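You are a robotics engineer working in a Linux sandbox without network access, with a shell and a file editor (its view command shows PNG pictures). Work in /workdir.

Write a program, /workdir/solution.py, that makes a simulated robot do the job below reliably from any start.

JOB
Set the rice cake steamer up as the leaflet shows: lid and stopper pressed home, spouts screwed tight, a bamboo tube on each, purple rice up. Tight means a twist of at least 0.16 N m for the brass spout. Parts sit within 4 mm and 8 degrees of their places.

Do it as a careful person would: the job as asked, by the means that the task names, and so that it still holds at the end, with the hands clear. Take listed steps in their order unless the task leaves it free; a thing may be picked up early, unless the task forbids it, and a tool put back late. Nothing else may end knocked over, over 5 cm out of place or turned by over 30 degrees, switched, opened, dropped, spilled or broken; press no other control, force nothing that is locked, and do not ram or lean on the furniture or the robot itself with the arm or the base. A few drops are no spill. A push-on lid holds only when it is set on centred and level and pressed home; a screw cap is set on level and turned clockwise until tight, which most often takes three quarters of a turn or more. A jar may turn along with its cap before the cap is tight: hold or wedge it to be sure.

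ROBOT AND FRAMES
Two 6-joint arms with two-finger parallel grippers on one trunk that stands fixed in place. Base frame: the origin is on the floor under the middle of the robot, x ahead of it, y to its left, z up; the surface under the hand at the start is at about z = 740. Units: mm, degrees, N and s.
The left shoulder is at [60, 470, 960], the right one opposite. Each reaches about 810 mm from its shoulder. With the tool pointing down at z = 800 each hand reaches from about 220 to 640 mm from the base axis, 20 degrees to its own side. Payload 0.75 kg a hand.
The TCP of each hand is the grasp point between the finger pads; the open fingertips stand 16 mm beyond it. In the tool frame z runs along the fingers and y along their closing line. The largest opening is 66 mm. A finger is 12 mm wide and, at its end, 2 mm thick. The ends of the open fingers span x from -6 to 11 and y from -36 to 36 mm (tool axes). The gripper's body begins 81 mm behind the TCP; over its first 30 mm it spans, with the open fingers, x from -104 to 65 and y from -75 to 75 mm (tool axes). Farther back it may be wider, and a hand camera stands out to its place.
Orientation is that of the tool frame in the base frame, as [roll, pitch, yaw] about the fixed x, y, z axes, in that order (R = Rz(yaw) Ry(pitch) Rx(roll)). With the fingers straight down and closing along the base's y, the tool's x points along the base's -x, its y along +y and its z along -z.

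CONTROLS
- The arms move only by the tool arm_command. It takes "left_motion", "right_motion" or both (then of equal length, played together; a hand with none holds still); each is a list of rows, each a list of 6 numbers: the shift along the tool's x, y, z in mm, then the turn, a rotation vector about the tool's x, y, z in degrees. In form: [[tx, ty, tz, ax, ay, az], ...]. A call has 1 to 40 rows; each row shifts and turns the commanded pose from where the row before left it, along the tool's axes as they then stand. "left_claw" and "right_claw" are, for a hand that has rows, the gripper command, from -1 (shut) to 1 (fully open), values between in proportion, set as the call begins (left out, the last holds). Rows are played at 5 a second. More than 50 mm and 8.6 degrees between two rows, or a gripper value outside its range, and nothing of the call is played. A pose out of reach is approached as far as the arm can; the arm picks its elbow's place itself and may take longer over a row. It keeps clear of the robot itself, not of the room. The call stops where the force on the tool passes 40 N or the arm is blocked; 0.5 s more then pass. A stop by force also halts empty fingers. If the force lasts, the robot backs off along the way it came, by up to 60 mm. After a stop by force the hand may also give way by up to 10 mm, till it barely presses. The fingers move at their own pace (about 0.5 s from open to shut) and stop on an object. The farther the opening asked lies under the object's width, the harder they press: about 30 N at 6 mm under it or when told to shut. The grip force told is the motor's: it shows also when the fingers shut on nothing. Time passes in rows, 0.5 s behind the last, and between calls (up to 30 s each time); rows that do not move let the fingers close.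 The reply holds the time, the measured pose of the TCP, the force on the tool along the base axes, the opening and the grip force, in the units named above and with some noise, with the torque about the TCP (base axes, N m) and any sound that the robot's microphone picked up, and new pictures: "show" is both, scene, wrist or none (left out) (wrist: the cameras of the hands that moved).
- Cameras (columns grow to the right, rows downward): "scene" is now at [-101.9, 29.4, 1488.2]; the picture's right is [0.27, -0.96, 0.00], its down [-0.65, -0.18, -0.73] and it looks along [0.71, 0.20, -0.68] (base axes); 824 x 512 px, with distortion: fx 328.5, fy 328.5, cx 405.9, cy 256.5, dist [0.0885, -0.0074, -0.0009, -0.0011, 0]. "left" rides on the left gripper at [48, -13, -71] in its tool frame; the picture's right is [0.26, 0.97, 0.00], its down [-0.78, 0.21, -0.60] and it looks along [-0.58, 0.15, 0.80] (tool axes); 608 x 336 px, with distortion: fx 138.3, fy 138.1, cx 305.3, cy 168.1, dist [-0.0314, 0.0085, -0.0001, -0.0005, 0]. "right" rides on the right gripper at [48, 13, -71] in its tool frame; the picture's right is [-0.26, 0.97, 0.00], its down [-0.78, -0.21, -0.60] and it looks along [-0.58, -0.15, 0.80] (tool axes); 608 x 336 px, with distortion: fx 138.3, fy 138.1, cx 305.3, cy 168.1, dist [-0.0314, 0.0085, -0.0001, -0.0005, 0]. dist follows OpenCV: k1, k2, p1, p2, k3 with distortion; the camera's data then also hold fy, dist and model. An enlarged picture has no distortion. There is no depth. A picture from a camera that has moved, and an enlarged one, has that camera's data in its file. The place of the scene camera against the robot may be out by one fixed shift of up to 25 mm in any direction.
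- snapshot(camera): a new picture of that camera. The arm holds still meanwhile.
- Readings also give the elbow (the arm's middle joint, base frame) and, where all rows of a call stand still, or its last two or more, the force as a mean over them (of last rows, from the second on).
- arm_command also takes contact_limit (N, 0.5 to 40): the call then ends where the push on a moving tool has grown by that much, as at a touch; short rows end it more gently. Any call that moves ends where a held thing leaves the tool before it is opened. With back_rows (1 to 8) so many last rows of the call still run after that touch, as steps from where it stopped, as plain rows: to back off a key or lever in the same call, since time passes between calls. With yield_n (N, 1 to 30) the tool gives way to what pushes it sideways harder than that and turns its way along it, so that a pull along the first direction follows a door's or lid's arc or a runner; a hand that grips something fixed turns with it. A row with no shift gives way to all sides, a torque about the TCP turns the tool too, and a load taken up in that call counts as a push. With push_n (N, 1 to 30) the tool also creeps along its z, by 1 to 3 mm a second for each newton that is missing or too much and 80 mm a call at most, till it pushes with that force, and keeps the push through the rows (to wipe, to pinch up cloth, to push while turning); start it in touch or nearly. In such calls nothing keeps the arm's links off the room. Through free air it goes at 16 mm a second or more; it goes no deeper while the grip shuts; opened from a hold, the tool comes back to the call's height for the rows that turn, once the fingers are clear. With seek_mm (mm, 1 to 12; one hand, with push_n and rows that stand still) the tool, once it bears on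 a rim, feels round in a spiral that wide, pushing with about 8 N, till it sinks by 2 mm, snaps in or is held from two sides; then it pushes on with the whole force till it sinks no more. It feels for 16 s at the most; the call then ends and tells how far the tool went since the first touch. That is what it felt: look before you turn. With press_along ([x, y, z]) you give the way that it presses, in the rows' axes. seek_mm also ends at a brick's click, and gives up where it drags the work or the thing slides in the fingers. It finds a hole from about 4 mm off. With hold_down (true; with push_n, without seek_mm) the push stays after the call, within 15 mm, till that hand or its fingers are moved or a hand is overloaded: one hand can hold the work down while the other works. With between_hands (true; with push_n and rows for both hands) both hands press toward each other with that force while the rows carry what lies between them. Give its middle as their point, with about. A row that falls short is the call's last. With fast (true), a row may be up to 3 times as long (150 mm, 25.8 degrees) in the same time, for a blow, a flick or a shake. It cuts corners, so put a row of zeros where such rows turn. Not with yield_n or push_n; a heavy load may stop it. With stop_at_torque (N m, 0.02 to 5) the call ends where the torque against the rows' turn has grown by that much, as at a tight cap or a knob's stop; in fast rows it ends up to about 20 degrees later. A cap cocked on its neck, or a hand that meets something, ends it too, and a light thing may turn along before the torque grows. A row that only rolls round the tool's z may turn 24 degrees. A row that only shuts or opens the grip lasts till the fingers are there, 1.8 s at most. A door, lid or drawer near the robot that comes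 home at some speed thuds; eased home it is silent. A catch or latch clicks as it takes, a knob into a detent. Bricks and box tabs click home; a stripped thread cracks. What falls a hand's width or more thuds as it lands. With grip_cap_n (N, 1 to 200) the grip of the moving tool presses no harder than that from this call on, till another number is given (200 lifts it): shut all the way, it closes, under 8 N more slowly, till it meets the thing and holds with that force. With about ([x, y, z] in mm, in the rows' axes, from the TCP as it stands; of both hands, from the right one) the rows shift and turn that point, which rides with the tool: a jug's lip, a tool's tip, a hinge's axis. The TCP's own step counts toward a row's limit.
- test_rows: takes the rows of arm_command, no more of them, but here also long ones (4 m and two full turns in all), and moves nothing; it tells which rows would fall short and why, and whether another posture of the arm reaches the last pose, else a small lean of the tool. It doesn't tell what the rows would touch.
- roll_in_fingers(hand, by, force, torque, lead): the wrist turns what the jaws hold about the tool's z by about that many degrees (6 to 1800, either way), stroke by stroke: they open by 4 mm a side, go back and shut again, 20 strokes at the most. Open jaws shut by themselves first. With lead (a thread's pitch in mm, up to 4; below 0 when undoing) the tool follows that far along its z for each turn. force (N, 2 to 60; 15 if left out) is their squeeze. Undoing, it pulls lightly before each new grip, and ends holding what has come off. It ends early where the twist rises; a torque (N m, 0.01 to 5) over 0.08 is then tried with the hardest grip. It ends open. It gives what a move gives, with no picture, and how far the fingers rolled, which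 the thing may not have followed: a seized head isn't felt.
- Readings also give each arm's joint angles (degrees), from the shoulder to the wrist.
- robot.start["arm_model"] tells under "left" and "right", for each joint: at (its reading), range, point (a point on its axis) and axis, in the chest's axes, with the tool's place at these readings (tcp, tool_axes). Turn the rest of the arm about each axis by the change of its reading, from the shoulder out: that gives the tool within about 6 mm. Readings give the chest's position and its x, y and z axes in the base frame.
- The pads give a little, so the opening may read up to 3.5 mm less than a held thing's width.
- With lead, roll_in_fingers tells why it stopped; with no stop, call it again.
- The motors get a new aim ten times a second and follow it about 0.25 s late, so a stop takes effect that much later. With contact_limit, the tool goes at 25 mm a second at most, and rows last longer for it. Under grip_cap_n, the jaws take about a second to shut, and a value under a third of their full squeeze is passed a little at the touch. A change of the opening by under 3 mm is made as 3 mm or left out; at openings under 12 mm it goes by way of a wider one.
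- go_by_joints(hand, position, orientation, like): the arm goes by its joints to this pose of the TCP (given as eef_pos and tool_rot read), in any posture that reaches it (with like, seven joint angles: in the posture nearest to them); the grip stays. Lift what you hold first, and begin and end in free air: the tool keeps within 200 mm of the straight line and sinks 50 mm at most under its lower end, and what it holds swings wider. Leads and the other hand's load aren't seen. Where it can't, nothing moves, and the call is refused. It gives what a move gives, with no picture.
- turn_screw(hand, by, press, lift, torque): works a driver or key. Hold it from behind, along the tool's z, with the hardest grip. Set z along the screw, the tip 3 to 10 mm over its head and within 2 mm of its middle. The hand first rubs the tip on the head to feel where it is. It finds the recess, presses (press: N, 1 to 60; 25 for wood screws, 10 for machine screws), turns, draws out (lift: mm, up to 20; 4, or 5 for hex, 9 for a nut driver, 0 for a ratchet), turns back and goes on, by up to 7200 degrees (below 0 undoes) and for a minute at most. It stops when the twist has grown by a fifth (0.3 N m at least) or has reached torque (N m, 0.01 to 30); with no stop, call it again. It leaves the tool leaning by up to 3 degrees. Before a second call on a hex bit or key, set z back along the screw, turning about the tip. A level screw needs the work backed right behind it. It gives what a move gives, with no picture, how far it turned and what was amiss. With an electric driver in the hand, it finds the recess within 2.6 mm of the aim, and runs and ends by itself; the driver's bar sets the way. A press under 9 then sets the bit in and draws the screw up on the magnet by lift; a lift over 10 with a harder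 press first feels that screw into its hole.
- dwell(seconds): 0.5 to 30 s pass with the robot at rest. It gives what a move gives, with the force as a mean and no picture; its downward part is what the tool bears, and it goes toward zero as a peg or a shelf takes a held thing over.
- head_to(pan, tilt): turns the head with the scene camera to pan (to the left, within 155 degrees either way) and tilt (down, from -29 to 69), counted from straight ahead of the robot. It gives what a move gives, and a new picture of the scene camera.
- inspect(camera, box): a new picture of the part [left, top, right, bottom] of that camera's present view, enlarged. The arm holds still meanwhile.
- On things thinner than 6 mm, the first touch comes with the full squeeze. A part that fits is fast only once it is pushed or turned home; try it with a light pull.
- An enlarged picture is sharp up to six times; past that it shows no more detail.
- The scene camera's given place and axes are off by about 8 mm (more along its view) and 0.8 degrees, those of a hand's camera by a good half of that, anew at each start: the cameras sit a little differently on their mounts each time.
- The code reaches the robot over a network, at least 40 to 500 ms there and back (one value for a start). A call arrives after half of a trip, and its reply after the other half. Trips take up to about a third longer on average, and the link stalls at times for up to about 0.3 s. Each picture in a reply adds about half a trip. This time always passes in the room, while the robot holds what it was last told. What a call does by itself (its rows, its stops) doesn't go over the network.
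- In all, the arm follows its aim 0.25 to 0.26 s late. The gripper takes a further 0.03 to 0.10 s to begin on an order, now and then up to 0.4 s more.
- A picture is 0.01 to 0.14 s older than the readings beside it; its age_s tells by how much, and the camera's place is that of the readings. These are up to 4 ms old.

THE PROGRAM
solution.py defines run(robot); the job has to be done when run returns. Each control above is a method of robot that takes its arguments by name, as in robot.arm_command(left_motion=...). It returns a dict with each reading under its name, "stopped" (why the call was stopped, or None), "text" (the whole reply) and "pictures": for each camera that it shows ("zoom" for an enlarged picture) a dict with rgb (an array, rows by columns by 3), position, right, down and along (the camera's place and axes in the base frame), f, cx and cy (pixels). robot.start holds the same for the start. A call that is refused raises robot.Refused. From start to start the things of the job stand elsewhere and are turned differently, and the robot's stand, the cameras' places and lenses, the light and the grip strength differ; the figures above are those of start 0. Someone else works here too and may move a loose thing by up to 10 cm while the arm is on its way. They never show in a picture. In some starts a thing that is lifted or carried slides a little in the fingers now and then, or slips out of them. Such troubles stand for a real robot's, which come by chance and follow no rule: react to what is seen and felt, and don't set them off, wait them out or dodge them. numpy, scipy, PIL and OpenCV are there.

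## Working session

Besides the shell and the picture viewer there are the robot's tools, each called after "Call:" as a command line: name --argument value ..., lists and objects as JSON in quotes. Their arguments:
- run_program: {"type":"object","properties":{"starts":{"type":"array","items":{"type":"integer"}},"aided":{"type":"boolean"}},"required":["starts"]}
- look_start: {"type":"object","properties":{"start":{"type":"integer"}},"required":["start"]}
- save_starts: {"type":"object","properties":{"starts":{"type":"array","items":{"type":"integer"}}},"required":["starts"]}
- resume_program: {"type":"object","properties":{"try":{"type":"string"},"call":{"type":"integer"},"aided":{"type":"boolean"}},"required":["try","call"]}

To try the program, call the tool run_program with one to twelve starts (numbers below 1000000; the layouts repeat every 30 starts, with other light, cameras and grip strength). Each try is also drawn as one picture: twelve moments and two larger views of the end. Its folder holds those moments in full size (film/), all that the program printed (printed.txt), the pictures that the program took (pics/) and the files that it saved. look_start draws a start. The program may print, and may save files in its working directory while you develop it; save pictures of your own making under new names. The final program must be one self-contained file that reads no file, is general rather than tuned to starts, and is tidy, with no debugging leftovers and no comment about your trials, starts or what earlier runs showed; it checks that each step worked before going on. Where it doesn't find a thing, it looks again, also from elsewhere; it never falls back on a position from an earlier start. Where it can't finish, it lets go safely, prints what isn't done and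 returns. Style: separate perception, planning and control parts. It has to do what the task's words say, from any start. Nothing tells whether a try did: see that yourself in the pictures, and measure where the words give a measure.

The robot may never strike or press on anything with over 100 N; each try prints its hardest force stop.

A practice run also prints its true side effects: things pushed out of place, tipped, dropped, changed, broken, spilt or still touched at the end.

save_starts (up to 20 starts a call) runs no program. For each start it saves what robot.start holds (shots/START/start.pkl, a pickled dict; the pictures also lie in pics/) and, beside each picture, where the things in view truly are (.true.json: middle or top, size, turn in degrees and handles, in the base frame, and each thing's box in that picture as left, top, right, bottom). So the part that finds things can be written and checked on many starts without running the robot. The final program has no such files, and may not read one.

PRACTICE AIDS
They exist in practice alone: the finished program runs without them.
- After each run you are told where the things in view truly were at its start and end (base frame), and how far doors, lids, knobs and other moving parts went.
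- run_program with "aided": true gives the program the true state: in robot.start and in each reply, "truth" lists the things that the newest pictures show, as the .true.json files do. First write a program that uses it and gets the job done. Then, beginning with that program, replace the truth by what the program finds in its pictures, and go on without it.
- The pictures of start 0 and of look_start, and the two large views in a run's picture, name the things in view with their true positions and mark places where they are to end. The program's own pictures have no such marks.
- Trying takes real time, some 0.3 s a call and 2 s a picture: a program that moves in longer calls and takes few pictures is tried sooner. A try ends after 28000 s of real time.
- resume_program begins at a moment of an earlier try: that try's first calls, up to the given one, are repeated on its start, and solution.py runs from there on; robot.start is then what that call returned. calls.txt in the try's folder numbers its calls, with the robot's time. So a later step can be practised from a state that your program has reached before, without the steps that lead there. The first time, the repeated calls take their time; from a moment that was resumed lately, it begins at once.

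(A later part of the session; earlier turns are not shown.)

```bash
cd /workdir && sed -n 2096,2338p solution.py; grep -n "FINAL_STROKES" solution.py
```

```text
    def stroke(self, spout, socket, angles, torque, push):
        """Grips a spout by its nut and rolls the last joint through some angles while pressing down. Tells whether
        the twist reached a torque, and whether the fingertips were clear of the lid, where they would add to it."""
        self.arm.roll_to(NUT_GRIP.pivot, angles[0])
        self.height_on_stud(spout, socket)
        self.grip_nut(spout)
        self.arm.press(push)
        stopped = self.arm.swivel(NUT_GRIP.pivot, angles[1:] - angles[0], stop_at_torque=torque)
        tips = apply(inv(socket.base.pose) @ self.hand.pose, finger_edges(self.hand.gap)[:, 0])
        self.arm.relax()
        self.arm.grip(NUT_GRIP.opening)
        if stopped:
            self.arm.anchor()
        spout.doubt([0.3, 0.3, 1.5, 1, 1, 0], shift(*spout.middle))
        spout.chain[-1].doubt([1.5, 1.5, 0, 0, 0, 1], shift(*spout.middle))
        return "torque" in (stopped or ""), tips[:, 2].min() > LID_TOP + 2


# ============================================================================= job

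class Job:
    """The leaflet's steps in their order. What to do next is always read off the belief."""
    MOST_STEPS, MOST_SETBACKS = 80, 20

    def __init__(self, robot):
        self.world, self.troubles = World(robot), (Setback, robot.Refused, ValueError)
        self.surveyor, self.planner = Surveyor(self.world), Planner(self.world)
        self.workers = {side: Worker(robot, self.world, self.planner, side) for side in SIDES}
        self.unsure, self.inspected, self.calibrated = True, False, False

    def run(self):
        setbacks = 0
        for _ in range(self.MOST_STEPS):
            try:
                if self.unsure:
                    self.take_stock()
                if self.advance():
                    self.inspected, self.planner.variety = False, 0.0
                elif self.inspected:
                    print("The steamer is set up.")
                    return
                else:
                    self.unsure = True
            except self.troubles as problem:
                print("Setback:", problem)
                setbacks, self.unsure = setbacks + 1, True
                self.planner.variety = min(self.planner.variety + 1.0, 4.0)
                if setbacks > self.MOST_SETBACKS:
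                    break
        self.give_up()

    def advance(self):
        """Does the next step; tells whether there was one."""
        lid = self.world.one(LID)
        if not lid.fitted:
            self.close_lid(lid, self.world.one(BOILER))
            return True
        studs = sorted(STUDS, key=lambda stud: -norm(apply(lid.pose, [[*stud, 0]])[0] - shoulder("right")))
        sockets = [Place(lid, shift(*stud, LID_TOP) @ rz(ALL_ROUND), STUD_TOP - LID_TOP) for stud in studs]
        open_sockets = [socket for socket in sockets if not getattr(self.seated(SPOUT, socket, 8), "fitted", False)]
        if open_sockets:
            if not self.pull_closer(lid, open_sockets):
                self.fit_spout(lid, min(open_sockets, key=lambda socket: self.seated(SPOUT, socket, 8) is None))
            return True
        cork = self.world.one(CORK)
        if not cork.fitted:
            self.push_fit(cork, Place(lid, shift(z=LID.height - CORK_PLUG) @ rz(ALL_ROUND), CORK_PLUG))
            return True
        nozzles = [Place(lid, shift(z=NUT_TOP) @ socket.poses, SPOUT.height - NUT_TOP) for socket in sockets]
        tubes = [self.seated(TUBE, nozzle, 3.5) for nozzle in nozzles]
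        for tube in self.world.all(TUBE):
            tube.fitted = tube in tubes
            if tube.fitted:
                tube.attach(lid)
        if None in tubes:
            self.fit_tube(nozzles[tubes.index(None)])
        return None in tubes

    def seated(self, kind, place, height):
        """The thing of a kind that stands at a place, at most so high over it."""
        for thing in self.world.all(kind):
            offset = place.offset(thing)
            if norm(offset[:2]) < 4 and -6 < offset[2] < height and lean(thing.pose) < 8 and not self.holder(thing):
                return thing
        return None

    def holder(self, thing):
        return next((worker for worker in self.workers.values() if worker.hand.held is thing), None)

    def loose(self, kind):
        things = [thing for thing in self.world.all(kind) if not thing.fitted]
        if not things:
            raise Setback(f"a {kind.name} is not to be seen")
        return things

    def use(self, side):
        """One arm works at a time; the other keeps out of the way."""
        self.workers[opposite(side)].park()
        return self.workers[side]

    def take_stock(self):
        """Clears the view, checks all that is known and searches for what is not."""
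        for worker in self.workers.values():
            worker.withdraw()
        if self.world.head is None:
            self.world.aim_head()
        self.surveyor.survey()
        if not self.calibrated:
            self.use("right").calibrate([*self.world.all(GREEN_TRAY), self.world.one(BOILER)])
            self.use("left").calibrate([self.world.one(BOILER), *self.world.all(LID)])
            self.calibrated = True
        for thing in self.world.things:
            if thing.guessed:
                self.search_at(thing.middle, thing)
                thing.guessed = False
        for point in self.surveyor.hiding_places():
            if any(self.surveyor.missing(kind) for kind in (LID, *SMALL)):
                self.search_at(point)
        self.unsure, self.inspected = False, True

    def search_at(self, point, guess=None):
        """Searches round a point with the camera of a free hand. A thing that is only guessed has to be found anew."""
        for side in sorted(SIDES, key=lambda side: -SIDES[side] * point[1]):
            view = self.use(side).peer(point) if self.world.hands[side].held is None else None
            if view is not None:
                if guess is not None:
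                    guess.lost = True
                self.surveyor.find_fallen_lid(view, point)
                self.surveyor.find_small([view], 450)
                return

    def fetch(self, things, place, sides, grips=None):
        """Gets one of some things into a hand that can put it at a place, clearing the way first where need be.
        Gives the worker that holds it."""
        for side, worker in self.workers.items():
            if worker.hand.held in things and worker.sure_hold and np.isfinite(worker.placing_costs(place).min()):
                return self.use(side)
            if worker.hand.held is not None:
                self.use(side).put_aside()
        for side in sides:
            worker = self.use(side)
            for _ in range(6):
                plan = self.planner.next_move(worker.hand, things, place, grips)
                if not plan:
                    break
                worker.take(plan)
                worker.lift()
                if plan.place is place:
                    return worker
                worker.set_down(plan.place)
        raise Setback(f"there is no way to take the {things[0].kind.name}")

    def push_fit(self, thing, place):
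        """Sets a thing into its place, lets go of it, and presses it home. Only its snap counts as proof."""
        if not (self.world.heard("snap") and self.seated(thing.kind, place, 6)):
            worker = self.fetch([thing], place, ("left", "right"))
            self.world.sounds.clear()
            worker.insert(place, 3, 3)
            worker.back_off()
            if not worker.press_home(thing):
                self.use(opposite(worker.side)).press_home(thing)
        if not self.world.heard("snap"):
            raise Setback(f"the {thing.kind.name} does not snap home")
        self.world.seat(thing, place)

    def close_lid(self, lid, boiler):
        """Puts the lid on as drawn, with a stud square to the handles, and presses it home."""
        studs = np.c_[STUDS, np.zeros(3)]
        heading = min((0, 60), key=lambda a: self.planner.boiler_move(apply(boiler.pose @ rz(a), studs))[1])
        poses = shift(z=LID_SEAT) @ rz(heading + np.arange(0, 360, 120))
        self.push_fit(lid, Place(boiler, poses, BOILER.height - LID_SEAT))

    def pull_closer(self, lid, sockets):
        """Slides the boiler nearer if the hand could not stand upright over a stud; tells whether it did."""
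        studs = np.array([socket.targets[0, :3, 3] for socket in sockets])
        if norm((studs - shoulder("left"))[:, :2]).max() < UPRIGHT_REACH + 4:
            return False
        move = self.planner.boiler_move(studs)[0]
        if norm(move) < 10:
            return False
        for side, worker in self.workers.items():
            if worker.hand.held is not None:
                self.use(side).put_aside()
        worker = self.use("left")
        plan = self.planner.plan(worker.hand, lid, Place(None, shift(*move)[None] @ lid.pose))
        if not plan:
            raise Setback("the boiler is out of reach")
        worker.take(plan)
        worker.drag(move)
        worker.back_off()
        worker.sight(lid, 30)
        return True

    def fit_spout(self, lid, socket):
        """Screws a spout onto a stud. Only the left hand can stand upright over the studs,
        so the right one first sets the spout down on the lid, between them."""
        left, spout = self.workers["left"], self.seated(SPOUT, socket, 8)
        if spout is not None:
            plan = self.planner.plan(self.use("left").hand, spout, None, [NUT_GRIP])
            if not plan:
                raise Setback("the spout on its stud is out of reach")
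            left.reach(spout, NUT_GRIP, plan.grasp)
        else:
            ready = [spout for spout in self.loose(SPOUT) if self.ready(spout, socket)]
            if not ready:
                gaps = rz([30, 150, 270]) @ shift(52, 0, LID_TOP)
                gaps = gaps[norm((lid.pose @ gaps)[:, :2, 3] - shoulder("left")[:2]) < UPRIGHT_REACH + 6]
                place = Place(lid, (gaps[:, None] @ rz(ALL_ROUND)).reshape(-1, 4, 4))
                self.fetch(self.loose(SPOUT), place, ("right", "left")).set_down(place)
                self.use("left")
                return
            spout = self.fetch(ready, socket, ("left",), [NUT_GRIP]).insert(socket, 5, 2.5)
        left.screw(spout, socket)

    def ready(self, spout, socket):
        """Whether the left hand has a spout by its nut, or can take it so."""
        left = self.workers["left"]
        if self.holder(spout):
            return self.holder(spout) is left and left.grip is NUT_GRIP and left.sure_hold
        return spout.upright and bool(self.planner.plan(left.hand, spout, socket, [NUT_GRIP]))

    def fit_tube(self, nozzle):
        worker = self.fetch(self.loose(TUBE), nozzle, ("right", "left"))
        tube = worker.insert(nozzle, 0, 8)
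        worker.back_off()
        worker.sight(tube)

    def give_up(self):
        """Puts down what is held, clears the hands, and tells what is not done."""
        for worker in self.workers.values():
            for action in (worker.withdraw, worker.put_aside, worker.park):
                try:
                    action()
                except self.troubles as problem:
                    print("Setback:", problem)
        for kind in (LID, SPOUT, CORK, TUBE):
            fitted = sum(thing.fitted for thing in self.world.known if thing.kind is kind)
            if fitted < Surveyor.CENSUS[kind]:
                print(f"Not done: {kind.name}, {fitted} of {Surveyor.CENSUS[kind]} fitted.")


def run(robot):
    Job(robot).run()
1796:    FINAL_STROKES = ((0.22, 8), (0.2, 11), (0.2, 5), (0.18, 8))
2058:        bears, finals = False, list(self.FINAL_STROKES)
```

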